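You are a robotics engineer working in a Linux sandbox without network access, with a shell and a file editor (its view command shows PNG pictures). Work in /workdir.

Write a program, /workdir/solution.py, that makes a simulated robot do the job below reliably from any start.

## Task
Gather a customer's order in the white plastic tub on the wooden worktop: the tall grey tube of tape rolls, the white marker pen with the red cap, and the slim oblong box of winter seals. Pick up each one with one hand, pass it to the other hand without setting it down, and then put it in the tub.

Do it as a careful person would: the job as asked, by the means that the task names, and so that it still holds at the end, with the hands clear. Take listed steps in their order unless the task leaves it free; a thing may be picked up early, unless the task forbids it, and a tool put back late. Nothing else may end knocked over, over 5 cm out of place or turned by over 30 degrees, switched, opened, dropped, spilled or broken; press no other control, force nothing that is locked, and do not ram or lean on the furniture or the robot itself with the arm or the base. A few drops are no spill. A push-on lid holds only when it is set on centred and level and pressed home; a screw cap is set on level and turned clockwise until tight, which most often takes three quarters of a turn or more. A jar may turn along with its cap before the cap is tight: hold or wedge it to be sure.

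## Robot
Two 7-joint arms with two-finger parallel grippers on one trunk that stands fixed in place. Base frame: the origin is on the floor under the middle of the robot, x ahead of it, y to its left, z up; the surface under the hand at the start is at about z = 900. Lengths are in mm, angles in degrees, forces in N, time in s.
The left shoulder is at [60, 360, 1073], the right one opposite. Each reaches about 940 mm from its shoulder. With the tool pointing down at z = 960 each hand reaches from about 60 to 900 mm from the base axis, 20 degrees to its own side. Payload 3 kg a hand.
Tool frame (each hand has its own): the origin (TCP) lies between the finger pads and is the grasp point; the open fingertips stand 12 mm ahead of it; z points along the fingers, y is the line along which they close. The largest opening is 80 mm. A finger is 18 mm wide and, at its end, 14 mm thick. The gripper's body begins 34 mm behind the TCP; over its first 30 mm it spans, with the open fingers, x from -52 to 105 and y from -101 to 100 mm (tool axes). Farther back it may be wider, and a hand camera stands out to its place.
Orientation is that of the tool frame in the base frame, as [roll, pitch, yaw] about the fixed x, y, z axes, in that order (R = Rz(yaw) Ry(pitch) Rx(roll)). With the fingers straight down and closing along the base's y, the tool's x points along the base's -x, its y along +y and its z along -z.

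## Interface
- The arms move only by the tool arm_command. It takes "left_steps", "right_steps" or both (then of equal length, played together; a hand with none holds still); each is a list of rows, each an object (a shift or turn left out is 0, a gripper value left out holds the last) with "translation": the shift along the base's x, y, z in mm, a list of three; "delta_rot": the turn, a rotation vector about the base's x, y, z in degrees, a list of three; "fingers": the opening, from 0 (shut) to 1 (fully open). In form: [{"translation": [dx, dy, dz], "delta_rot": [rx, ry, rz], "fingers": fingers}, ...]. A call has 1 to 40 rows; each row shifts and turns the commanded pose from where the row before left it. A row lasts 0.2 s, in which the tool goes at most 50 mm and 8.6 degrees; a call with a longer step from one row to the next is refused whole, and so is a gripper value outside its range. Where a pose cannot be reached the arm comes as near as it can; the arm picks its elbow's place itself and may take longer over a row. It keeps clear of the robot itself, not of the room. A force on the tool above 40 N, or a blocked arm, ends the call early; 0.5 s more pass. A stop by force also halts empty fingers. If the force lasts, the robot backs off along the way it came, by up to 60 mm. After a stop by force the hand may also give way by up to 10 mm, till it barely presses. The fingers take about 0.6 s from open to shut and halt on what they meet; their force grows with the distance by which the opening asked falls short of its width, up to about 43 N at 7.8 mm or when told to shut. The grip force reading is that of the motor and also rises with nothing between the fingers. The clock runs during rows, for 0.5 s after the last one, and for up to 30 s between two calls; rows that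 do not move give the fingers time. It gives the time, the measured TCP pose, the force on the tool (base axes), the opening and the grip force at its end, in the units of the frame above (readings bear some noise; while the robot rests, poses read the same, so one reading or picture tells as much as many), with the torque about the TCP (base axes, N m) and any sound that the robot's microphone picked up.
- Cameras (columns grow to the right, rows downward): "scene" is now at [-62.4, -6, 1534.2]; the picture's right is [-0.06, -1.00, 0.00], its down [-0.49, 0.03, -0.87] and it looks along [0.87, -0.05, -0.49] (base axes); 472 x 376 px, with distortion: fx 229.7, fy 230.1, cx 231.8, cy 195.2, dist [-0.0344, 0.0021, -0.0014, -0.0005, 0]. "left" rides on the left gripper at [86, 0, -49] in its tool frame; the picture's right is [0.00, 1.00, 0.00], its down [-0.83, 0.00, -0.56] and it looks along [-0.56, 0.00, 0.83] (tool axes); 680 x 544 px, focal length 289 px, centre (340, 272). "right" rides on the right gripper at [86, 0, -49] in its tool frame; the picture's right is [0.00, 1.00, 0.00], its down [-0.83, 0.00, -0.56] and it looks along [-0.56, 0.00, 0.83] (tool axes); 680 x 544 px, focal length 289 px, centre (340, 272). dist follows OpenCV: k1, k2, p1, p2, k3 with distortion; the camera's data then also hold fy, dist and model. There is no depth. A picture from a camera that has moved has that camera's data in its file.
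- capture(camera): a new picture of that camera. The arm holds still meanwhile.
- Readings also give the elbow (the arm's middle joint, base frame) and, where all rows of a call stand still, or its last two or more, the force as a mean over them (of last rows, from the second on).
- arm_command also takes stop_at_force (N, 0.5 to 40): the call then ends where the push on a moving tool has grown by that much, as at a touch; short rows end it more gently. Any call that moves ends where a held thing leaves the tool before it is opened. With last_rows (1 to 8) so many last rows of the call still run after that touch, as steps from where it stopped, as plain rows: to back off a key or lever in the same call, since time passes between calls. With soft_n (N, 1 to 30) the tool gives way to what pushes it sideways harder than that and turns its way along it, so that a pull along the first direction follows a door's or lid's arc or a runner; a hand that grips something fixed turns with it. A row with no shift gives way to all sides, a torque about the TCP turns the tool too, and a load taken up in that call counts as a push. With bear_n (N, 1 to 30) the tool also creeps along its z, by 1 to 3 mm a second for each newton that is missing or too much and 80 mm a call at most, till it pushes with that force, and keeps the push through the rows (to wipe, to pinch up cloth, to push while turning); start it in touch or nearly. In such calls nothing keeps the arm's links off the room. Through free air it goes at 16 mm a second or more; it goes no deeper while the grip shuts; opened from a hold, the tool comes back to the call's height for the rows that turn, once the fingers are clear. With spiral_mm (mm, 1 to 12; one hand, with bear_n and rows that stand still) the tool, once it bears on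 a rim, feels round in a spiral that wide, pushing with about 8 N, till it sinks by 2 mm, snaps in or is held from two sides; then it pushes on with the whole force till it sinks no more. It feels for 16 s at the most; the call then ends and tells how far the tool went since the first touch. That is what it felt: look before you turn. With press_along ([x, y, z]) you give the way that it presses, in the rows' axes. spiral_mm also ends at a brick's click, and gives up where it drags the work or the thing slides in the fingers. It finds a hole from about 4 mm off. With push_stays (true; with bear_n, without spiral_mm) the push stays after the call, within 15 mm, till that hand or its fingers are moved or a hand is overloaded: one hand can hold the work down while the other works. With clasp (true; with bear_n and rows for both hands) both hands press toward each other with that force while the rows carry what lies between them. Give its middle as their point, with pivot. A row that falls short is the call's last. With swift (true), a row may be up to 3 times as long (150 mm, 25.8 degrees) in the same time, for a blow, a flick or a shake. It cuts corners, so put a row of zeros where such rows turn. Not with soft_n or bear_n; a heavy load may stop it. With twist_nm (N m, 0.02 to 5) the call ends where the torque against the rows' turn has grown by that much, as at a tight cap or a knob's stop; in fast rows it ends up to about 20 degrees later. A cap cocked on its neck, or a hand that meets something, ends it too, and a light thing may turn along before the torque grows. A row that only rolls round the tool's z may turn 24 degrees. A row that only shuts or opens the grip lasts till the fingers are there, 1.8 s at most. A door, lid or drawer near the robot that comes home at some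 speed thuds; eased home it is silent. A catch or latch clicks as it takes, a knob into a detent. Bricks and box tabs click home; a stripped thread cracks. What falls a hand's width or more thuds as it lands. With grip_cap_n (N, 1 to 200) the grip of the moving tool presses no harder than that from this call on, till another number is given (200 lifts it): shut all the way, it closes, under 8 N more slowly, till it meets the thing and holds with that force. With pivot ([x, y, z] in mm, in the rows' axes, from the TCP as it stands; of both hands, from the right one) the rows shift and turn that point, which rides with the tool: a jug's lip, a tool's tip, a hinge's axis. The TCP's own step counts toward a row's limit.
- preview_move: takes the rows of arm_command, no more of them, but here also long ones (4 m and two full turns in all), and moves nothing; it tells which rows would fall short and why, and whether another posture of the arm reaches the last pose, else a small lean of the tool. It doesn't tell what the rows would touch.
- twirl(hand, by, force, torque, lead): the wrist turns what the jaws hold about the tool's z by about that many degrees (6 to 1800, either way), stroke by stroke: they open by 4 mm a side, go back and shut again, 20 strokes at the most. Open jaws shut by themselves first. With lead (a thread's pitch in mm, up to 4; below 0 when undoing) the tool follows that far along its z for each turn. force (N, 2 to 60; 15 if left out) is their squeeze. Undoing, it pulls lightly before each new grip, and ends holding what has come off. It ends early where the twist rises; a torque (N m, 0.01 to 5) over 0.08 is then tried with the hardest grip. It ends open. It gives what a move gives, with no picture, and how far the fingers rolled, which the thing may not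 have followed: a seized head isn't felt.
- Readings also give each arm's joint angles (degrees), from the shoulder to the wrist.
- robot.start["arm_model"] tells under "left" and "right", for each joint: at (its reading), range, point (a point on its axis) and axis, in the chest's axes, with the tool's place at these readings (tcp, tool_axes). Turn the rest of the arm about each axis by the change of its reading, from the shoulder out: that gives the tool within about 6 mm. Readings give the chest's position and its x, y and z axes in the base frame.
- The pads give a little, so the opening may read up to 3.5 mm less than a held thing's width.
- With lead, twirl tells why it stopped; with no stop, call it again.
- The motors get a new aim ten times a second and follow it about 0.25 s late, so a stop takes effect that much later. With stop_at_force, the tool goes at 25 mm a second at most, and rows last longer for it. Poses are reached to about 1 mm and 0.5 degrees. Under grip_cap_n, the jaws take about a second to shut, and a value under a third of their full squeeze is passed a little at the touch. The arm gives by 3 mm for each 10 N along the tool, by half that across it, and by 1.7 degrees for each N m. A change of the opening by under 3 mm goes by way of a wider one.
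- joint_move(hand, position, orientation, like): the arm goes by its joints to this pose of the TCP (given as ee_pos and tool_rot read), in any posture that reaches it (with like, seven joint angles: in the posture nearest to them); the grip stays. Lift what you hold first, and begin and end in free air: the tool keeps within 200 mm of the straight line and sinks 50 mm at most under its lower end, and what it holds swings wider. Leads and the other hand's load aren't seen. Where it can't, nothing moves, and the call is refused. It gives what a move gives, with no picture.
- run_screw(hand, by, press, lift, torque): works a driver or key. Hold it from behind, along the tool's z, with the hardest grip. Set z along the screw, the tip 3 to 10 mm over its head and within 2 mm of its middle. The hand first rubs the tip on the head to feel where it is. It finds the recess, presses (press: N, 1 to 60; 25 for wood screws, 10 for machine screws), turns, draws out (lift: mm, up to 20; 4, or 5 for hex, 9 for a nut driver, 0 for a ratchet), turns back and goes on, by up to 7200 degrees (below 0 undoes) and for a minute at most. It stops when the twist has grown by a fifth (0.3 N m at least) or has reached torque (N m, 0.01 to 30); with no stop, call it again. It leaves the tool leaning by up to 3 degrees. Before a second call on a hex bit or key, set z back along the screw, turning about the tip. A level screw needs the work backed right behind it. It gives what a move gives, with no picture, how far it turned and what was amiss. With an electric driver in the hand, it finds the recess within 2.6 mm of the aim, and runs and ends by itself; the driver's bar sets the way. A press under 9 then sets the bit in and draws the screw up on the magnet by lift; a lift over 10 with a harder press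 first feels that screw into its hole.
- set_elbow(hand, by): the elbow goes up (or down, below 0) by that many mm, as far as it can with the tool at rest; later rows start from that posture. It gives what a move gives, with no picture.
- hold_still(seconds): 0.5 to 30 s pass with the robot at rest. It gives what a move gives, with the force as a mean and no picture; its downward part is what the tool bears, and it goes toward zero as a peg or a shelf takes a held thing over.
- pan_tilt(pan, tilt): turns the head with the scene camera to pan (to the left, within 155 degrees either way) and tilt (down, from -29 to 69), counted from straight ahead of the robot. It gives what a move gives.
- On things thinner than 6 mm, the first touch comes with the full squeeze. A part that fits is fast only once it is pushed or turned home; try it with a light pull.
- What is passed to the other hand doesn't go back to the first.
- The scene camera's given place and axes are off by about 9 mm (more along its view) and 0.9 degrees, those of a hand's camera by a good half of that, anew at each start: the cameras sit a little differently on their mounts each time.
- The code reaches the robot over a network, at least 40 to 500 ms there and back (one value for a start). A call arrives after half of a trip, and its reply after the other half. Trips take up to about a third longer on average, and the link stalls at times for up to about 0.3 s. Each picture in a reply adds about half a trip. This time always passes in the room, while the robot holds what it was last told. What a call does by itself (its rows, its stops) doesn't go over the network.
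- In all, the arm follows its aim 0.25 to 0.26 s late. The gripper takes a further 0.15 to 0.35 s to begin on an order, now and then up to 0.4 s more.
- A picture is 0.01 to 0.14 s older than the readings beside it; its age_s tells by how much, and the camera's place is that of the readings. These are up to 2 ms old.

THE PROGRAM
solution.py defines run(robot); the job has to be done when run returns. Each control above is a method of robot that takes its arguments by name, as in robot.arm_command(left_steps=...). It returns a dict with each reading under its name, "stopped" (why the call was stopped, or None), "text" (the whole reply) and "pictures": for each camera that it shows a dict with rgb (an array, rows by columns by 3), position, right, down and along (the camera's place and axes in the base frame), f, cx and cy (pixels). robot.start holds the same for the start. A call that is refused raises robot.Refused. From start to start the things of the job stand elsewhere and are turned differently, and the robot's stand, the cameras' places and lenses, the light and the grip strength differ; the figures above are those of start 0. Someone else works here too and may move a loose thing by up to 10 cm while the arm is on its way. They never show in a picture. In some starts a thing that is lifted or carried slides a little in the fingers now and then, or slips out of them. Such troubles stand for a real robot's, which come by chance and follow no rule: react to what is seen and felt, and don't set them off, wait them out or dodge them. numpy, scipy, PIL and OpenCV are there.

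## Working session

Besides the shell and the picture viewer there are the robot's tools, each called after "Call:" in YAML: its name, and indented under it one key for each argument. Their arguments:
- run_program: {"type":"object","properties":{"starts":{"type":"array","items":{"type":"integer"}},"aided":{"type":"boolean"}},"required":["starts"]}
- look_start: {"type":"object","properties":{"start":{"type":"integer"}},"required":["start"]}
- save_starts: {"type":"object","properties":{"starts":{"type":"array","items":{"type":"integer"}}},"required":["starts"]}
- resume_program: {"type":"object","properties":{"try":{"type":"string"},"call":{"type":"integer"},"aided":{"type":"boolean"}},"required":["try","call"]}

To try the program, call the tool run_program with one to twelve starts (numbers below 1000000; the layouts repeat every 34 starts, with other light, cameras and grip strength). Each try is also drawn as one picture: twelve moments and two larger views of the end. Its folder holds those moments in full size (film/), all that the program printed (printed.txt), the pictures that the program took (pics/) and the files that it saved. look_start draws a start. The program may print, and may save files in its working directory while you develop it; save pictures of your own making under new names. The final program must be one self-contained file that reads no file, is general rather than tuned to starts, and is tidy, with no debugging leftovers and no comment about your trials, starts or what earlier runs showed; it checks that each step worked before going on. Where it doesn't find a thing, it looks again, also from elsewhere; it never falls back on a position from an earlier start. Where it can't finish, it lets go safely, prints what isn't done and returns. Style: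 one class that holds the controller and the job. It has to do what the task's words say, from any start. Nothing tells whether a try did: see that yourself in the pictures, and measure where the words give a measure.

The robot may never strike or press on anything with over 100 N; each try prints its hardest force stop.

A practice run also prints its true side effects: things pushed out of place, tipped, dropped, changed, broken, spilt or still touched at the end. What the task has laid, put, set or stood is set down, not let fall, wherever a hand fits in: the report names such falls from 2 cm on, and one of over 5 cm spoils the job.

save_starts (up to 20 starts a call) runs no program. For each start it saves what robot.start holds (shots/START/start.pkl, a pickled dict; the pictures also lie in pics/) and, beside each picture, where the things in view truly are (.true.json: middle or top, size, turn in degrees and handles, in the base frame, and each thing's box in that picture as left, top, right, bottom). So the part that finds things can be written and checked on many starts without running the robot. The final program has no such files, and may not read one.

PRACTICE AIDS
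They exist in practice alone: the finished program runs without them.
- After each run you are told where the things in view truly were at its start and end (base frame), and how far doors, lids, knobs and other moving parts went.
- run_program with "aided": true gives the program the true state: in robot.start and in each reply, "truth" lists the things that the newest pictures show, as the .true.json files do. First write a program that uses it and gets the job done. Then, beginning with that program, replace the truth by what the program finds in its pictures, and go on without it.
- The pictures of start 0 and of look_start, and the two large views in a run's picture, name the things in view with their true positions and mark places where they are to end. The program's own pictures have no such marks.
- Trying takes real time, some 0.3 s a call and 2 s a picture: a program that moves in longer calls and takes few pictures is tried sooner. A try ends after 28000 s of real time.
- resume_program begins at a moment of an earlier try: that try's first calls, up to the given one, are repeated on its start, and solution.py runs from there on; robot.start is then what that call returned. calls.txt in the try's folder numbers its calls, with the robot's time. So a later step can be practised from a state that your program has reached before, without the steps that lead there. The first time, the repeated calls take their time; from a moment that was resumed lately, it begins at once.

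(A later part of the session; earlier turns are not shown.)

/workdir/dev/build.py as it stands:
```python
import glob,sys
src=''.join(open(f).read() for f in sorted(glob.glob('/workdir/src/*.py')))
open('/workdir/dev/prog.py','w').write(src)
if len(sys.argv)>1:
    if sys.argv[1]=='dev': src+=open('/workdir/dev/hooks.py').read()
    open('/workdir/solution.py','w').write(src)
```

```bash
cd /workdir && python3 dev/build.py && (nohup python3 dev/fake.py > dev/fake_all.txt 2>&1 &) ; ls runs; ls runs/* | head -60
```

```text
003_start0
004_start16
005_start50
005_start84
runs/003_start0:
calls.txt
film
film.png
pics
printed.txt
solution.py

runs/004_start16:
calls.txt
film
film.png
pics
printed.txt
solution.py

runs/005_start50:
calls.txt
film
film.png
pics
printed.txt
solution.py

runs/005_start84:
calls.txt
film
film.png
pics
printed.txt
solution.py
```

View /workdir/start0/pics/000_scene.png

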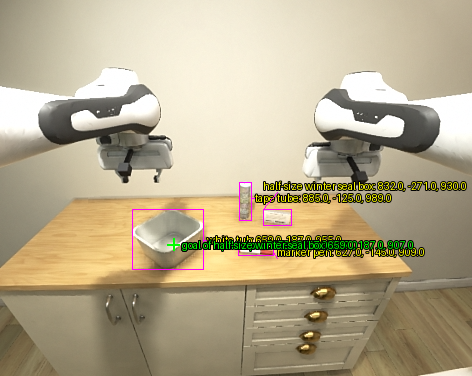

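View /workdir/start0/pics/000_right.png

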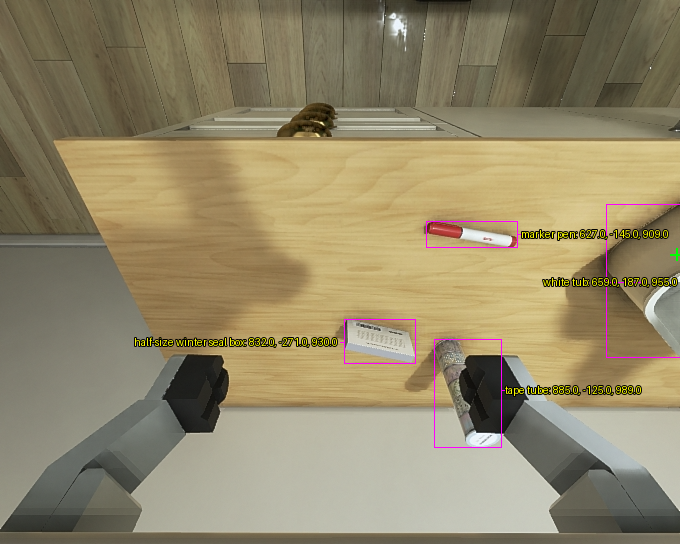

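```bash
cd /workdir && cat runs/004_start16/printed.txt | cut -c1-220 | head -70; sleep 240; cat dev/fake_all.txt
```

```text
r [ 618. -293. 1139.] err [-0.8  0.2 -0.3] 0.0 gap 80.1 0.0 F [-0.2, 0.1, -0.6] [-0.1, -0.1, 0.3] None 2.6 ['chest position: [0.1, 0.1, 1073.2]', 'chest axes: [[1.0, 0.0, 0.0], [0.0, 1.0, 0.0], [0.0, 0.0, 1.0]]', 'head p
  W [-0.4, -0.4, -0.6] [-0.03, 0.02, 0.0]
r [ 618. -293. 1060.] err [-0.3  0.3  0.3] 0.0 gap 80.1 0.1 F [0.1, 0.0, 0.1] [-0.4, -0.6, -0.3] None 6.6 ['chest position: [-0.0, 0.1, 1073.2]', 'chest axes: [[1.0, 0.0, 0.0001], [0.0, 1.0, 0.0], [-0.0001, 0.0, 1.0]]', 
r [ 618. -293. 1060.] err [-0.3  0.2  0.3] 0.0 gap 51.9 27.5 F [0.4, 0.5, 0.1] [-0.8, -0.1, -0.4] None 8.4 ['chest position: [0.1, 0.1, 1073.2]', 'chest axes: [[1.0, 0.0, 0.0], [0.0, 1.0, 0.0], [0.0, 0.0, 1.0]]', 'head p
r [ 618. -293. 1189.] err [ 0.9 -0.9 -2.6] 0.1 gap 51.9 26.3 F [0.4, -0.9, -0.4] [-0.5, -0.4, -2.9] None 9.7 ['chest position: [0.4, -0.0, 1073.2]', 'chest axes: [[1.0, 0.0, -0.0003], [0.0, 1.0, 0.0001], [0.0003, -0.0001
  W [0.7, -1.0, -1.4] [-0.02, 0.01, -0.03]
  TRUTH [([619.0, -294.0, 1116.0], 139.0, 0, [1027.0, 1205.0])]
r [ 620.  -71. 1150.] err [-0.1 -0.6 -0.4] 0.2 gap 51.9 27.2 F [0.1, 0.0, -0.3] [0.2, 0.8, -1.1] None 15.0 ['chest position: [0.1, 0.1, 1073.2]', 'chest axes: [[1.0, 0.0001, 0.0], [-0.0001, 1.0, 0.0], [0.0, 0.0, 1.0]]', 
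r [ 620.  -71. 1150.] err [ 0.4 -0.5 -0.2] 0.5 gap 51.9 26.7 F [0.6, 0.2, -0.1] [-0.3, 0.3, -0.8] None 18.1 ['chest position: [0.1, 0.1, 1073.2]', 'chest axes: [[1.0, 0.0, 0.0], [0.0, 1.0, 0.0], [0.0, 0.0, 1.0]]', 'head 
  W [0.6, 0.2, -1.4] [-0.12, 0.04, -0.01]
  TRUTH [([620.0, 0.0, 1150.0], 0.0, 90, [1113.0, 1187.0])]
l [ 620.  200. 1300.] err [-0.9 -0.3 -0.1] 0.4 gap 79.8 0.0 F [0.1, 0.9, -0.6] [-0.3, -0.2, -2.2] None 23.2 ['chest position: [-0.0, -0.0, 1073.2]', 'chest axes: [[1.0, 0.0, 0.0001], [0.0, 1.0, 0.0001], [-0.0001, -0.0001
l [ 620.  160. 1150.] err [0.4 0.8 1.8] 0.1 gap 79.8 0.1 F [-0.5, 0.0, -0.1] [-0.9, 0.3, -1.4] None 26.3 ['chest position: [-0.1, -0.0, 1073.2]', 'chest axes: [[1.0, 0.0, 0.0002], [0.0, 1.0, 0.0001], [-0.0002, -0.0001, 1
  TRUTH [([620.0, 0.0, 1150.0], 0.0, 90, [1113.0, 1187.0])]
l [ 620.   71. 1150.] err [0.  1.2 0. ] 0.1 gap 79.8 0.1 F [0.0, 0.5, -0.8] [1.1, 0.8, -0.9] None 28.3 ['chest position: [0.1, 0.2, 1073.2]', 'chest axes: [[1.0, 0.0, -0.0001], [0.0, 1.0, -0.0001], [0.0001, 0.0001, 1.0]]
l [ 620.   71. 1150.] err [-0.4  0.9  0.2] 0.2 gap 51.9 27.2 F [1.3, 1.9, 0.0] [-1.8, -0.2, -1.2] None 30.1 ['chest position: [0.1, 0.1, 1073.2]', 'chest axes: [[1.0, 0.0, 0.0], [0.0, 1.0, 0.0], [0.0, 0.0, 1.0]]', 'head 
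r [ 620.  -71. 1150.] err [-0.2 -0.6 -0.1] 0.2 gap 80.1 0.1 F [-0.1, 0.3, -0.1] [0.2, -0.6, 0.3] None 31.6 ['chest position: [0.1, 0.1, 1073.2]', 'chest axes: [[1.0, 0.0, 0.0], [0.0, 1.0, 0.0], [0.0, 0.0, 1.0]]', 'head p
r [ 620. -200. 1150.] err [0.9 0.7 0.4] 0.2 gap 80.1 0.1 F [0.2, -0.1, -0.5] [-0.2, 1.2, 0.1] None 32.9 ['chest position: [0.1, 0.2, 1073.2]', 'chest axes: [[1.0, -0.0001, 0.0], [0.0001, 1.0, -0.0001], [0.0, 0.0001, 1.0]
  TRUTH [([619.0, -1.0, 1149.0], 0.0, 90, [1112.0, 1187.0])]
l [ 620.  200. 1270.] err [ 0.3  0.2 -0.1] 0.2 gap 51.9 27.2 F [0.8, -0.1, -1.9] [0.3, -0.2, -0.1] None 34.7 ['chest position: [0.2, -0.0, 1073.2]', 'chest axes: [[1.0, 0.0001, -0.0001], [-0.0001, 1.0, 0.0001], [0.0001, 
l [ 624.1  337.  1250. ] err [-0.4  0.1  0.1] 0.2 gap 51.9 27.6 F [0.0, 0.0, -1.3] [0.3, 0.3, 0.5] None 37.8 ['chest position: [0.2, 0.2, 1073.2]', 'chest axes: [[1.0, 0.0, -0.0001], [0.0, 1.0, -0.0001], [0.0001, 0.0001,
l [ 624.1  337.  1092. ] err [-2.   0.2  1. ] 0.4 gap 51.9 27.5 F [-0.3, -0.2, -2.5] [-0.1, -0.2, 0.2] None 39.3 ['chest position: [-0.0, -0.0, 1073.2]', 'chest axes: [[1.0, 0.0, 0.0001], [0.0, 1.0, 0.0001], [-0.0001, -0
l [ 624.1  337.  1052. ] err [-0.9  0.5 13.4] 0.1 gap 51.9 27.3 F [-0.1, 0.4, -0.5] [-0.3, 1.6, -0.5] stopped in row 9 (left hand): the force on the tool changed by as much as was asked; the commanded pose now lies on th
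  TRUTH [([623.0, 338.0, 993.0], -70.0, 180, [904.0, 1082.0])]
l [ 623.2  337.5 1065.4] err [0. 0. 0.] 0.1 gap 80.1 0.1 F [-0.4, 0.5, 0.6] [-0.1, -0.6, -0.4] None 43.5 ['chest position: [0.1, 0.1, 1073.2]', 'chest axes: [[1.0, 0.0, 0.0], [0.0, 1.0, 0.0], [0.0, 0.0, 1.0]]', 'head pan
l [ 623.2  337.5 1215.4] err [-0.1 -1.3  0.3] 0.1 gap 80.1 0.0 F [1.2, 0.3, -0.2] [0.2, -0.4, -0.3] None 45.0 ['chest position: [0.2, 0.2, 1073.2]', 'chest axes: [[1.0, 0.0, -0.0001], [0.0, 1.0, -0.0001], [0.0001, 0.0001
  TRUTH [([623.0, 338.0, 993.0], -70.0, 180, [904.0, 1082.0])]
r [ 620. -200. 1200.] err [ 0.6 -0.4  1. ] 0.3 gap 80.1 0.0 F [0.6, -0.1, 1.3] [-0.1, 0.0, 0.6] None 48.4 ['chest position: [0.1, -0.0, 1073.2]', 'chest axes: [[1.0, 0.0, 0.0], [0.0, 1.0, 0.0001], [0.0, -0.0001, 1.0]]', 
r [ 662.7   10.2 1034. ] err [ 1.8  1.  -0.2] 0.4 gap 80.1 0.0 F [-0.5, -0.7, 0.0] [-0.1, 0.8, 0.2] None 51.2 ['chest position: [0.2, 0.2, 1073.2]', 'chest axes: [[1.0, 0.0001, -0.0001], [-0.0001, 1.0, -0.0001], [0.0001,
r [662.7  10.2 914. ] err [ 0.7 -0.1  0.8] 0.4 gap 80.1 0.0 F [-0.4, -0.4, 0.7] [0.0, 0.5, -0.1] None 56.7 ['chest position: [-0.0, 0.1, 1073.2]', 'chest axes: [[1.0, 0.0, 0.0001], [0.0, 1.0, 0.0], [-0.0001, 0.0, 1.0]]',
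r [662.7  10.2 914. ] err [ 0.8 -0.2  1. ] 0.4 gap 19.2 27.0 F [-0.5, 0.3, -1.2] [0.0, -0.4, -0.7] None 58.2 ['chest position: [0.1, 0.1, 1073.2]', 'chest axes: [[1.0, 0.0, 0.0], [0.0, 1.0, 0.0], [0.0, 0.0, 1.0]]', 'head
r [ 662.7   10.2 1064. ] err [ 1.4 -0.9  1.1] 0.4 gap 19.1 27.5 F [0.2, -0.2, 0.7] [0.1, 0.7, 1.2] None 59.8 ['chest position: [-0.1, -0.0, 1073.2]', 'chest axes: [[1.0, 0.0, 0.0002], [0.0, 1.0, 0.0001], [-0.0002, -0.000
  W [0.7, 0.4, 0.5] [-0.03, 0.0, -0.01]
  TRUTH [([693.0, 3.0, 1058.0], 168.0, 2, [1047.0, 1069.0])]
r [ 620.  -30. 1150.] err [ 12.4  10.3 -23.8] 21.2 gap 0.0 20.6 F [0.3, -0.3, -0.6] [-0.1, -0.8, -0.2] stopped in row 9 (right hand): the held thing left the tool; the commanded pose is now the measured one 64.2 ['chest 
r [ 620.  -30. 1150.] err [-0.4  0.   0.7] 0.2 gap 0.0 21.1 F [0.4, -0.2, -0.3] [-0.2, -0.2, -0.4] None 66.8 ['chest position: [0.2, 0.1, 1073.2]', 'chest axes: [[1.0, 0.0, -0.0001], [0.0, 1.0, 0.0], [0.0001, 0.0, 1.0]]'
r [ 620.  -30. 1150.] err [-0.5  0.6  0. ] 0.4 gap 0.0 21.1 F [-0.6, -0.1, -0.6] [-0.4, 0.7, 0.0] None 69.9 ['chest position: [0.1, 0.1, 1073.2]', 'chest axes: [[1.0, 0.0, 0.0], [0.0, 1.0, 0.0], [0.0, 0.0, 1.0]]', 'head 
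l [ 620.  200. 1300.] err [ 0.1 -1.1 -0.9] 0.2 gap 80.1 0.1 F [0.7, 0.6, 0.3] [0.4, -0.2, -0.3] None 71.5 ['chest position: [0.2, -0.1, 1073.2]', 'chest axes: [[1.0, -0.0001, -0.0001], [0.0001, 1.0, 0.0001], [0.0001, -0.
l [ 620.  160. 1145.] err [ 0.5 -0.5  0.9] 0.1 gap 80.1 0.0 F [-0.3, 0.3, 0.2] [0.1, -0.2, 0.4] None 74.8 ['chest position: [0.2, 0.1, 1073.2]', 'chest axes: [[1.0, 0.0, -0.0001], [0.0, 1.0, 0.0], [0.0001, 0.0, 1.0]]', '
  TRUTH [([661.0, -32.0, 908.0], 152.0, 162, [896.0, 921.0])]
l [ 620.    55.5 1145. ] err [ 0.4 -0.6  0.3] 0.1 gap 80.1 0.0 F [0.4, 0.1, -0.3] [0.3, 0.0, -0.2] None 77.0 ['chest position: [0.2, 0.3, 1073.2]', 'chest axes: [[1.0, 0.0, -0.0001], [0.0, 1.0, -0.0002], [0.0001, 0.0002,
l [ 620.    55.5 1145. ] err [ 0.4 -0.7  0.5] 0.2 gap 0.0 18.5 F [0.4, -0.2, 0.5] [0.8, 0.3, 0.2] None 78.9 ['chest position: [0.1, 0.1, 1073.2]', 'chest axes: [[1.0, 0.0, 0.0], [0.0, 1.0, 0.0], [0.0, 0.0, 1.0]]', 'head 
r [ 620.  -30. 1150.] err [-0.6  0.4  0.2] 0.1 gap 80.1 0.0 F [-0.4, 0.5, 0.0] [-0.3, -0.5, 0.0] None 80.4 ['chest position: [0.1, 0.1, 1073.2]', 'chest axes: [[1.0, 0.0, 0.0], [0.0, 1.0, 0.0], [0.0, 0.0, 1.0]]', 'head p
r [ 620.  -30. 1210.] err [-0.1  0.1  0.4] 0.2 gap 80.1 0.2 F [0.4, -0.2, -0.6] [0.4, -0.6, -0.4] None 81.6 ['chest position: [0.2, 0.1, 1073.2]', 'chest axes: [[1.0, 0.0, -0.0001], [0.0, 1.0, 0.0], [0.0001, 0.0, 1.0]]',
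r [ 620. -200. 1250.] err [-1.4 -0.1  0.2] 0.3 gap 80.1 0.1 F [-0.4, 0.5, 0.3] [-0.4, -0.1, -0.3] None 84.7 ['chest position: [0.1, 0.1, 1073.2]', 'chest axes: [[1.0, 0.0, 0.0], [0.0, 1.0, 0.0], [0.0, 0.0, 1.0]]', 'head 
  TRUTH [([661.0, -32.0, 908.0], 152.0, 162, [896.0, 921.0])]
l [ 620.  200. 1270.] err [ 0.3 -0.6 -0.4] 0.3 gap 0.0 19.0 F [0.2, -0.8, 0.2] [-0.2, -0.6, -0.7] None 86.7 ['chest position: [0.2, -0.1, 1073.2]', 'chest axes: [[1.0, 0.0001, -0.0001], [-0.0001, 1.0, 0.0002], [0.0001, -
l [ 563.4  258.  1250. ] err [ 0.7 -0.3  0.2] 0.2 gap 0.0 19.0 F [0.1, -0.3, -0.7] [-0.7, 0.4, 0.9] None 89.8 ['chest position: [0.1, 0.2, 1073.2]', 'chest axes: [[1.0, 0.0, 0.0], [0.0, 1.0, -0.0001], [0.0, 0.0001, 1.0]]
l [ 563.4  258.  1055. ] err [-0.  -1.4  0.7] 0.3 gap 0.0 18.6 F [-0.2, 0.6, 1.1] [0.2, -0.1, 0.2] None 91.5 ['chest position: [-0.1, -0.0, 1073.2]', 'chest axes: [[1.0, 0.0, 0.0002], [0.0, 1.0, 0.0001], [-0.0002, -0.000
l [ 563.4  258.  1015. ] err [-0.  -0.6 -0.4] 0.2 gap 0.0 18.7 F [0.1, -0.8, 0.6] [0.1, 0.2, -0.3] None 94.4 ['chest position: [0.1, 0.1, 1073.2]', 'chest axes: [[1.0, 0.0, 0.0], [0.0, 1.0, 0.0], [0.0, 0.0, 1.0]]', 'head
  TRUTH [([661.0, -32.0, 908.0], 152.0, 162, [896.0, 921.0])]
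l [ 563.4  258.  1015. ] err [-0.1 -0.6 -0.1] 0.2 gap 79.6 0.0 F [0.4, 0.8, 0.2] [-0.6, 0.1, -0.4] None 96.2 ['chest position: [0.1, 0.1, 1073.2]', 'chest axes: [[1.0, 0.0, 0.0], [0.0, 1.0, 0.0], [0.0, 0.0, 1.0]]', 'head
l [ 563.4  258.  1165. ] err [ 0.3 -0.4  0.4] 0.3 gap 79.6 0.0 F [0.8, 0.6, -0.8] [0.8, -0.6, -0.5] None 97.7 ['chest position: [0.2, 0.1, 1073.2]', 'chest axes: [[1.0, 0.0, -0.0001], [0.0, 1.0, 0.0], [0.0001, 0.0, 1.0]]
  TRUTH [([661.0, -32.0, 908.0], 152.0, 162, [896.0, 921.0])]
r [ 620. -200. 1200.] err [-0.6  0.6  0.1] 0.5 gap 80.1 0.1 F [-0.9, 0.9, -0.7] [0.6, 0.4, 0.1] None 101.1 ['chest position: [-0.0, 0.1, 1073.2]', 'chest axes: [[1.0, 0.0, 0.0001], [0.0, 1.0, 0.0], [-0.0001, 0.0, 1.0]]',
r [ 650.5 -150.2 1063. ] err [-1.3  0.6  0.4] 0.2 gap 80.1 0.0 F [-0.7, -0.4, 0.4] [-0.8, 0.5, 0.4] None 104.4 ['chest position: [-0.0, 0.1, 1073.2]', 'chest axes: [[1.0, 0.0, 0.0001], [0.0, 1.0, 0.0], [-0.0001, 0.0, 1.0
r [ 650.5 -150.2  943. ] err [-1.7 -0.4  0.3] 0.2 gap 80.1 0.1 F [0.2, 0.5, -0.6] [-0.8, 0.6, 0.5] None 109.8 ['chest position: [-0.0, 0.1, 1073.2]', 'chest axes: [[1.0, 0.0, 0.0001], [0.0, 1.0, 0.0], [-0.0001, 0.0, 1.0]
r [ 650.5 -150.2  943. ] err [-1.7 -0.4  0.4] 0.2 gap 17.6 27.1 F [0.9, -0.4, -0.2] [0.7, 0.1, -1.0] None 111.3 ['chest position: [0.1, 0.1, 1073.2]', 'chest axes: [[1.0, 0.0, 0.0], [0.0, 1.0, 0.0], [0.0, 0.0, 1.0]]', 'h
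r [ 650.5 -150.2 1093. ] err [-1.  -0.7 -0.1] 0.3 gap 0.1 21.4 F [1.0, -1.1, -0.7] [-0.4, 0.8, -0.8] None 112.9 ['chest position: [0.3, 0.1, 1073.2]', 'chest axes: [[1.0, 0.0, -0.0002], [0.0, 1.0, 0.0], [0.0002, 0.0, 1.0
  W [0.8, -0.2, -0.8] [0.0, 0.0, 0.01]
  TRUTH [([667.0, -146.0, 930.0], -170.0, 0, [900.0, 960.0])]
r [ 620.  -30. 1150.] err [  29.7 -121.1  -57.8] 99.6 gap 0.1 20.7 F [0.0, -0.6, -0.1] [0.0, -0.2, 0.0] stopped in row 1 (right hand): the held thing left the tool; the commanded pose is now the measured one 115.7 ['ches
r [ 620.  -30. 1150.] err [-1.4  0.4  2. ] 0.1 gap 0.1 21.9 F [-0.7, -0.5, 0.3] [-0.8, 0.6, 0.6] None 117.3 ['chest position: [-0.0, 0.2, 1073.2]', 'chest axes: [[1.0, 0.0001, 0.0001], [-0.0001, 1.0, -0.0001], [-0.0001, 
r [ 620.  -30. 1150.] err [-0.5 -0.2  0.7] 0.5 gap 0.1 21.0 F [0.8, 0.2, 1.1] [0.0, 0.5, -0.1] None 120.5 ['chest position: [0.1, 0.1, 1073.2]', 'chest axes: [[1.0, 0.0, 0.0], [0.0, 1.0, 0.0], [0.0, 0.0, 1.0]]', 'head pa
l [ 620.  200. 1300.] err [-1.1 -0.7  0.3] 0.2 gap 79.6 0.1 F [0.3, -0.5, 0.2] [-1.2, 1.0, -0.8] None 122.0 ['chest position: [-0.1, 0.3, 1073.2]', 'chest axes: [[1.0, 0.0, 0.0002], [0.0, 1.0, -0.0002], [-0.0002, 0.0002,
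l [ 620.  160. 1137.] err [ 0.8 -1.1  0.9] 0.2 gap 79.6 0.0 F [0.1, -0.6, 0.4] [-0.6, 0.1, -0.3] None 125.1 ['chest position: [-0.2, -0.0, 1073.2]', 'chest axes: [[1.0, 0.0, 0.0003], [0.0, 1.0, 0.0001], [-0.0003, -0.0001
  TRUTH [([667.0, -146.0, 930.0], -170.0, 0, [900.0, 960.0])]
l [ 620.    50.5 1137. ] err [ 0.6  0.  -0.7] 0.1 gap 79.6 0.0 F [-0.5, -0.6, -1.0] [-0.4, 0.1, 0.6] None 127.3 ['chest position: [0.1, 0.2, 1073.2]', 'chest axes: [[1.0, 0.0, 0.0], [0.0, 1.0, -0.0001], [0.0, 0.0001, 1.0
l [ 620.    50.5 1137. ] err [ 0.5 -0.3 -0.5] 0.1 gap 0.2 20.9 F [-0.2, 0.2, 1.0] [-0.5, -0.1, -0.4] None 129.0 ['chest position: [0.1, 0.1, 1073.2]', 'chest axes: [[1.0, 0.0, 0.0], [0.0, 1.0, 0.0], [0.0, 0.0, 1.0]]', 'h
r [ 620.  -30. 1150.] err [-0.6  0.   0.4] 0.3 gap 79.8 0.1 F [-0.6, 1.3, -0.2] [0.2, 0.0, 0.6] None 130.5 ['chest position: [0.1, 0.1, 1073.2]', 'chest axes: [[1.0, 0.0, 0.0], [0.0, 1.0, 0.0], [0.0, 0.0, 1.0]]', 'head p
0 tube put  0.1 b  1 tt  0 th  1 e  3 | gr  1.9 t 29 sk  0 | pass  3.1 [ 732 -164 1078] t 74, 79 w0 2.5 1.3 1.0 9s
0 pen  put  1.8 b -7 tt 21 th 28 e -0 | gr  0.1 t  8 sk  0 | pass  2.4 [ 681 -145 1019] t 45, 61 w0 2.1 0.7 1.2 8s
0 box  put  2.0 b -4 tt  8 th 12 e  1 | gr  0.1 t 13 sk  2 | pass  5.9 [ 734 -183 1009] t 46, 65 w0 2.6 1.1 1.2 9s
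1 tube put  1.2 b 24 tt 25 th  0 e  8 | gr  0.0 t  0 sk  0 | pass  2.0 [ 672 -300  999] t 84, 71 w0 2.0 1.4 1.2 9s
1 pen  put  1.8 b -4 tt 18 th 22 e  3 | gr  0.1 t  5 sk  0 | pass  1.8 [ 676 -265  979] t 29, 69 w0 1.8 0.7 1.0 7s
1 box  put  1.9 b  6 tt 11 th  4 e  3 | gr  0.0 t 11 sk  1 | pass  4.0 [ 604  254 1034] t 24, 94 w0 2.3 1.0 1.0 8s
2 tube put  0.8 b 18 tt 17 th  1 e  9 | gr  0.0 t  0 sk  0 | pass  3.3 [ 732 -155 1094] t 87, 75 w0 1.8 1.3 1.1 8s
2 pen  put  1.8 b -1 tt 16 th 16 e -1 | gr  0.0 t  8 sk  0 | pass  2.0 [ 676 -240  996] t 38, 64 w0 1.7 0.7 1.0 7s
2 box  put  1.9 b  4 tt 10 th  6 e  2 | gr  2.0 t 25 sk 25 | pass  4.2 [ 695 -135 1027] t 70, 35 w0 2.1 1.0 0.9 8s
3 tube put  0.4 b 15 tt 15 th  0 e  8 | gr  0.0 t  4 sk  0 | pass  2.3 [ 661 -258 1004] t 86, 75 FAIL RuntimeError('no clear way for the left hand')
4 tube put  0.8 b 20 tt 19 th  1 e 11 | gr  0.0 t  0 sk  0 | pass  2.5 [ 700 -239 1015] t 89, 73 w1 2.1 1.4 1.2 9s
4 pen  put  1.9 b  0 tt  2 th  2 e  4 | gr  0.1 t  7 sk  0 | pass  5.4 [ 725 -178  982] t 31, 67 w1 1.6 0.7 1.1 7s
4 box  put  1.9 b -2 tt  3 th  5 e  4 | gr  0.7 t 25 sk  1 | pass  6.2 [ 745 -110 1015] t 53, 68 w1 1.9 1.0 1.1 8s
5 tube put  0.3 b 16 tt 16 th  0 e 10 | gr  0.0 t  0 sk  0 | pass  3.5 [ 670 -262 1097] t 87, 77 w0 2.1 1.5 1.0 8s
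5 pen  put  1.8 b -1 tt 19 th 20 e  3 | gr  3.4 t  7 sk  5 | pass  4.0 [ 626 -222  986] t 24, 62 w1 2.0 0.8 1.0 7s
5 box  put  1.9 b -0 tt  7 th  7 e  2 | gr  0.1 t 12 sk  0 | pass  2.3 [ 670 -260 1002] t 39, 63 w0 1.9 1.0 1.0 8s
6 tube put  3.7 b 28 tt 30 th  1 e 11 | gr  2.7 t 33 sk  0 | pass  1.8 [ 683 -256  992] t 58, 70 w1 1.5 1.3 1.0 8s
6 pen  put  2.1 b 14 tt 19 th  5 e  5 | gr  0.0 t  8 sk  0 | pass  3.2 [ 710  -19 1026] t 56, 36 w0 1.4 0.7 1.1 7s
6 box  put  2.1 b  9 tt 24 th 16 e  6 | gr  0.4 t 16 sk 11 | pass  3.7 [ 647  185 1010] t 13, 87 w0 1.3 0.9 1.2 8s
7 tube put  0.8 b  8 tt  7 th  1 e  8 | gr  0.0 t  0 sk  0 | pass  2.6 [ 664 -218 1007] t 88, 84 w405 2.3 1.3 1.0 9s
7 pen  put  2.0 b -1 tt 13 th 14 e  5 | gr  0.0 t  8 sk  0 | pass  1.9 [ 669 -174  978] t 31, 69 FAIL RuntimeError('no clear way for the left hand')
8 tube put  4.0 b 28 tt 30 th  2 e 11 | gr  0.0 t  0 sk  0 | pass  2.3 [ 691  268 1013] t 71, 80 w0 1.3 1.1 1.0 8s
8 pen  put  2.0 b  4 tt 20 th 16 e  6 | gr  1.0 t  9 sk  4 | pass  7.1 [ 816 -109 1100] t 69, 40 w0 1.4 0.7 1.0 6s
8 box  put  2.2 b 13 tt 27 th 14 e  7 | gr  0.0 t  9 sk  1 | pass  3.2 [ 667  168 1028] t 21, 89 w0 1.2 0.9 1.0 7s
9 tube put  2.0 b 27 tt 28 th  1 e  9 | gr  0.0 t  0 sk  0 | pass  1.8 [ 695 -237  992] t 82, 71 w4 1.7 1.2 0.9 7s
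9 pen  put  1.8 b  1 tt 19 th 18 e  1 | gr  0.1 t  6 sk  1 | pass  3.8 [ 611  154 1049] t  9, 95 w4 1.6 0.8 0.9 7s
9 box  put  2.0 b -0 tt 16 th 16 e  0 | gr  0.9 t 25 sk  2 | pass  5.7 [ 680 -146  991] t 43, 72 w4 2.0 1.2 1.3 9s
10 tube put  0.4 b  9 tt  8 th  2 e  7 | gr  0.0 t  0 sk  0 | pass  3.6 [ 709 -104 1120] t 85, 86 w0 2.5 1.5 1.2 10s
10 pen  put  1.9 b  2 tt  2 th  1 e  3 | gr  0.1 t  7 sk  0 | pass  2.3 [ 688 -200  981] t 38, 59 w0 2.5 1.0 1.3 9s
10 box  put  2.0 b  7 tt 14 th  7 e  5 | gr  0.0 t 10 sk  1 | pass  4.9 [ 618 -295 1100] t 14, 88 w0 2.6 1.1 1.0 9s
11 tube put  1.2 b 24 tt 25 th  1 e 11 | gr  0.4 t 17 sk  0 | pass  2.0 [ 744 -139 1004] t 70, 71 w50 1.9 1.6 1.3 10s
11 pen  put  1.6 b -1 tt 28 th 29 e  2 | gr  0.0 t  8 sk  0 | pass  1.5 [ 719 -161  971] t 28, 71 w50 2.0 0.9 1.2 9s
11 box  put  2.0 b -3 tt  9 th 11 e  8 | gr  1.5 t 23 sk 22 | pass  5.2 [ 665 -212 1036] t 10, 97 w50 2.4 1.2 1.2 10s
12 tube put  2.0 b 30 tt 32 th  2 e  7 | gr  0.0 t  0 sk  0 | pass  2.6 [ 672  293 1047] t 72, 78 w0 2.0 1.7 1.4 10s
12 pen  put  1.8 b -7 tt 23 th 29 e  7 | gr  0.1 t  7 sk  0 | pass  4.8 [ 631  237 1078] t 32,104 w0 2.0 1.1 1.3 9s
12 box  put  2.0 b -4 tt  5 th  9 e  7 | gr  0.0 t 10 sk  2 | pass  4.1 [ 627  202 1049] t 16, 99 w0 2.0 1.2 1.4 10s
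13 tube put  0.4 b  4 tt  4 th  1 e  6 | gr  1.5 t 27 sk  0 | pass  2.8 [ 731 -230 1050] t 77, 74 w0 3.2 1.7 1.5 11s
```

```bash
cd /workdir && sleep 200; tail -n +37 dev/fake_all.txt | cut -c1-135; df -h /workdir | tail -1
```

```text
13 tube put  0.4 b  4 tt  4 th  1 e  6 | gr  1.5 t 27 sk  0 | pass  2.8 [ 731 -230 1050] t 77, 74 w0 3.2 1.7 1.5 11s
13 pen  put  2.0 b  7 tt 18 th 25 e  4 | gr  0.0 t  7 sk  0 | pass  2.6 [ 682 -244  981] t 37, 58 w0 2.4 0.9 1.4 9s
13 box  put  2.0 b  0 tt 10 th 10 e  4 | gr  1.2 t 23 sk 20 | pass  6.5 [ 731 -189 1009] t 46, 59 w0 3.0 1.2 1.2 10s
14 tube put  0.6 b 16 tt 17 th  0 e  9 | gr  1.4 t 27 sk  0 | pass  2.9 [ 695 -217 1067] t 74, 69 w0 2.4 1.7 1.2 10s
14 pen  put  1.9 b  1 tt 27 th 28 e  1 | gr  0.1 t  5 sk  0 | pass  4.4 [ 606  255 1061] t 32,100 w1 2.4 0.9 1.3 9s
14 box  put  2.1 b  3 tt 10 th  7 e  9 | gr  0.0 t 11 sk  0 | pass  4.2 [ 612  279 1051] t 30, 96 w0 2.3 1.1 1.1 9s
15 tube put  2.4 b 32 tt 34 th  2 e  7 | gr  0.0 t  0 sk  0 | pass  2.8 [ 628  171 1047] t 71, 77 w0 1.6 1.4 1.4 9s
15 pen  put  1.9 b  5 tt 29 th 25 e  4 | gr  0.1 t  7 sk  0 | pass  3.3 [ 660  224 1020] t 29, 91 w0 1.7 0.9 1.3 8s
15 box  put  1.9 b  5 tt 11 th  7 e  6 | gr  0.0 t 15 sk  1 | pass  3.7 [ 641  191 1044] t 17, 96 w0 1.8 1.1 1.3 8s
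16 tube put  0.5 b -3 tt  4 th  1 e  4 | gr  0.0 t  0 sk  0 | pass  4.0 [ 784   92 1110] t 89, 94 w0 3.2 1.8 1.3 11s
16 pen  put  1.6 b  7 tt 25 th 32 e  4 | gr  0.1 t  8 sk  0 | pass  4.6 [ 677  -33 1142] t 13, 91 w0 2.6 0.9 1.1 9s
16 box  put  2.2 b  2 tt  8 th  7 e  7 | gr  0.0 t  8 sk  1 | pass  3.5 [ 703 -135 1005] t 53, 50 w0 3.0 1.4 1.3 10s
17 tube put  0.1 b  2 tt  1 th  1 e  2 | gr  0.0 t  0 sk  0 | pass  2.8 [ 675 -220 1020] t 91, 87 w0 3.0 1.5 1.4 11s
17 pen  put  1.8 b -2 tt 23 th 25 e  2 | gr  0.1 t  7 sk  0 | pass  3.9 [ 650 -222 1015] t  8, 91 w0 2.8 0.9 1.3 9s
17 box  put  2.1 b  3 tt  2 th  2 e  3 | gr  7.1 t 40 sk 35 | pass  6.1 [ 664 -227  989] t 43, 74 w2 2.4 1.1 1.4 9s
18 tube put  0.8 b 17 tt 17 th  1 e 10 | gr  0.0 t  6 sk  0 | pass  2.2 [ 698 -267 1003] t 86, 72 FAIL RuntimeError('no clear way for t
19 tube put  1.8 b 27 tt 29 th  2 e  7 | gr  1.4 t 26 sk  0 | pass  1.7 [ 682 -301  990] t 62, 68 w1 2.0 1.7 1.6 10s
19 pen  put  1.8 b -4 tt 20 th 24 e  4 | gr  4.6 t 24 sk  9 | pass  1.6 [677 -91 980] t 50, 68 w1 2.3 1.0 1.3 9s
19 box  put  1.9 b -0 tt 11 th 12 e  4 | gr  1.4 t 26 sk 18 | pass  6.0 [ 719 -162  993] t 47, 71 w1 1.9 1.1 1.0 9s
20 tube put  0.1 b  6 tt  5 th  1 e  2 | gr  0.0 t  0 sk  0 | pass  3.8 [ 742  -86 1121] t 86, 88 w0 2.7 1.5 1.2 10s
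20 pen  put  1.8 b -6 tt 19 th 26 e -0 | gr  0.2 t  1 sk  0 | pass  6.0 [ 682 -234 1007] t 31, 67 FAIL RuntimeError('no clear way for t
21 tube put  0.7 b 21 tt 22 th  1 e  8 | gr  0.1 t  7 sk  0 | pass  2.6 [ 653 -327 1029] t 82, 71 w0 2.2 1.6 1.2 10s
21 pen  put  1.8 b -5 tt 24 th 28 e  7 | gr  0.0 t  8 sk  0 | pass  2.5 [ 635 -266 1017] t 55, 51 w0 2.4 0.9 1.3 9s
21 box  put  2.1 b -4 tt 16 th 20 e  2 | gr  0.0 t  7 sk  1 | pass  4.8 [ 599  250 1036] t 26, 95 w0 2.2 1.1 1.1 9s
22 tube put  4.4 b 30 tt 32 th  2 e 10 | gr  0.0 t  0 sk  0 | pass  2.5 [ 661  -47 1044] t 80, 70 w1 1.8 1.5 1.3 9s
22 pen  put  2.1 b 10 tt 27 th 17 e  4 | gr  0.0 t  8 sk  0 | pass  3.0 [ 645  110 1045] t 20, 94 w1 1.5 0.9 1.3 8s
22 box  put  3.2 b  6 tt 29 th 23 e  9 | gr  0.1 t 12 sk  1 | pass  2.5 [ 683 -120  993] t 31, 66 w1 1.4 1.0 1.3 8s
23 tube put  9.3 b 38 tt 41 th  3 e 11 | gr  0.0 t  0 sk  0 | pass  2.1 [ 668  239 1018] t 69, 74 w1 1.5 1.5 1.3 8s
23 pen  put 12.3 b 56 tt 69 th 13 e  6 | gr  0.1 t  4 sk  0 | pass  2.9 [ 618  122 1029] t 50, 66 w2 1.0 0.8 1.1 6s
23 box  put 107.7 b -4 tt 28 th 31 e 15 | gr  0.0 t 11 sk  0 | pass  3.9 [ 678   33 1051] t  6, 99 w1 1.2 0.9 0.9 6s
24 tube put  3.2 b 29 tt 30 th  1 e 11 | gr  0.9 t 22 sk  0 | pass  2.1 [658 331 998] t 65, 68 w0 1.2 1.3 1.0 7s
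24 pen  put  1.8 b -2 tt 20 th 22 e  5 | gr  0.1 t  7 sk  0 | pass  2.8 [ 661 -228 1043] t 42, 57 w0 1.4 0.7 1.0 7s
24 box  put  2.5 b 15 tt 22 th  7 e  8 | gr  0.0 t 11 sk  0 | pass  3.0 [ 646  200 1004] t 18, 82 w0 1.7 1.1 1.2 8s
25 tube put  0.9 b 16 tt 16 th  0 e  8 | gr  0.0 t  0 sk  0 | pass  3.3 [ 730   53 1088] t 88, 75 w152 2.1 1.6 1.2 9s
25 pen  put  1.9 b -2 tt 15 th 17 e  5 | gr  0.1 t  7 sk  0 | pass  4.8 [ 614  201 1076] t 22,100 w152 2.3 1.0 1.1 9s
25 box  put  1.9 b  1 tt  2 th  1 e  1 | gr  0.0 t 12 sk  1 | pass  3.1 [733  -5 998] t 47, 62 w152 2.2 1.0 1.0 7s
26 tube put  0.4 b 14 tt 14 th  0 e  5 | gr  0.0 t  3 sk  0 | pass  2.4 [ 674 -275 1010] t 88, 76 FAIL RuntimeError('no clear way for t
27 tube put  1.9 b 29 tt 30 th  1 e  8 | gr  0.0 t  0 sk  0 | pass  2.6 [ 666  296 1049] t 71, 80 w0 1.4 1.1 0.8 7s
27 pen  put  1.8 b -4 tt 19 th 23 e  5 | gr  0.0 t  8 sk  0 | pass  2.2 [ 628 -260  990] t 39, 64 w0 1.4 0.6 0.8 6s
27 box  put  2.0 b  1 tt  9 th  8 e  9 | gr  2.9 t 31 sk 26 | pass  2.4 [ 655 -260 1023] t 51, 62 w1 1.3 0.8 0.8 6s
28 tube put  3.1 b 28 tt 29 th  2 e 11 | gr  0.1 t  9 sk  0 | pass  2.1 [ 672 -218 1002] t 74, 70 w1 1.3 1.1 1.2 8s
28 pen  put  1.8 b -0 tt 21 th 21 e  5 | gr  0.1 t  8 sk  0 | pass  3.7 [ 620  143 1049] t  5, 97 w1 1.4 1.0 1.0 7s
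28 box  put  2.3 b -4 tt 14 th 18 e  7 | gr  2.6 t 28 sk 27 | pass  2.0 [ 686 -179 1006] t 56, 56 w1 1.8 1.2 1.2 9s
29 tube put  4.3 b 29 tt 31 th  2 e 10 | gr  0.2 t 13 sk  0 | pass  1.8 [ 677 -163  984] t 74, 65 w0 1.8 1.7 1.2 9s
29 pen  put  2.2 b  9 tt 22 th 13 e  3 | gr  0.1 t  7 sk  0 | pass  2.5 [ 700 -197  981] t 26, 65 w0 1.2 0.7 0.9 7s
/dev/vda        252G  1.6G   80G   2% /
```

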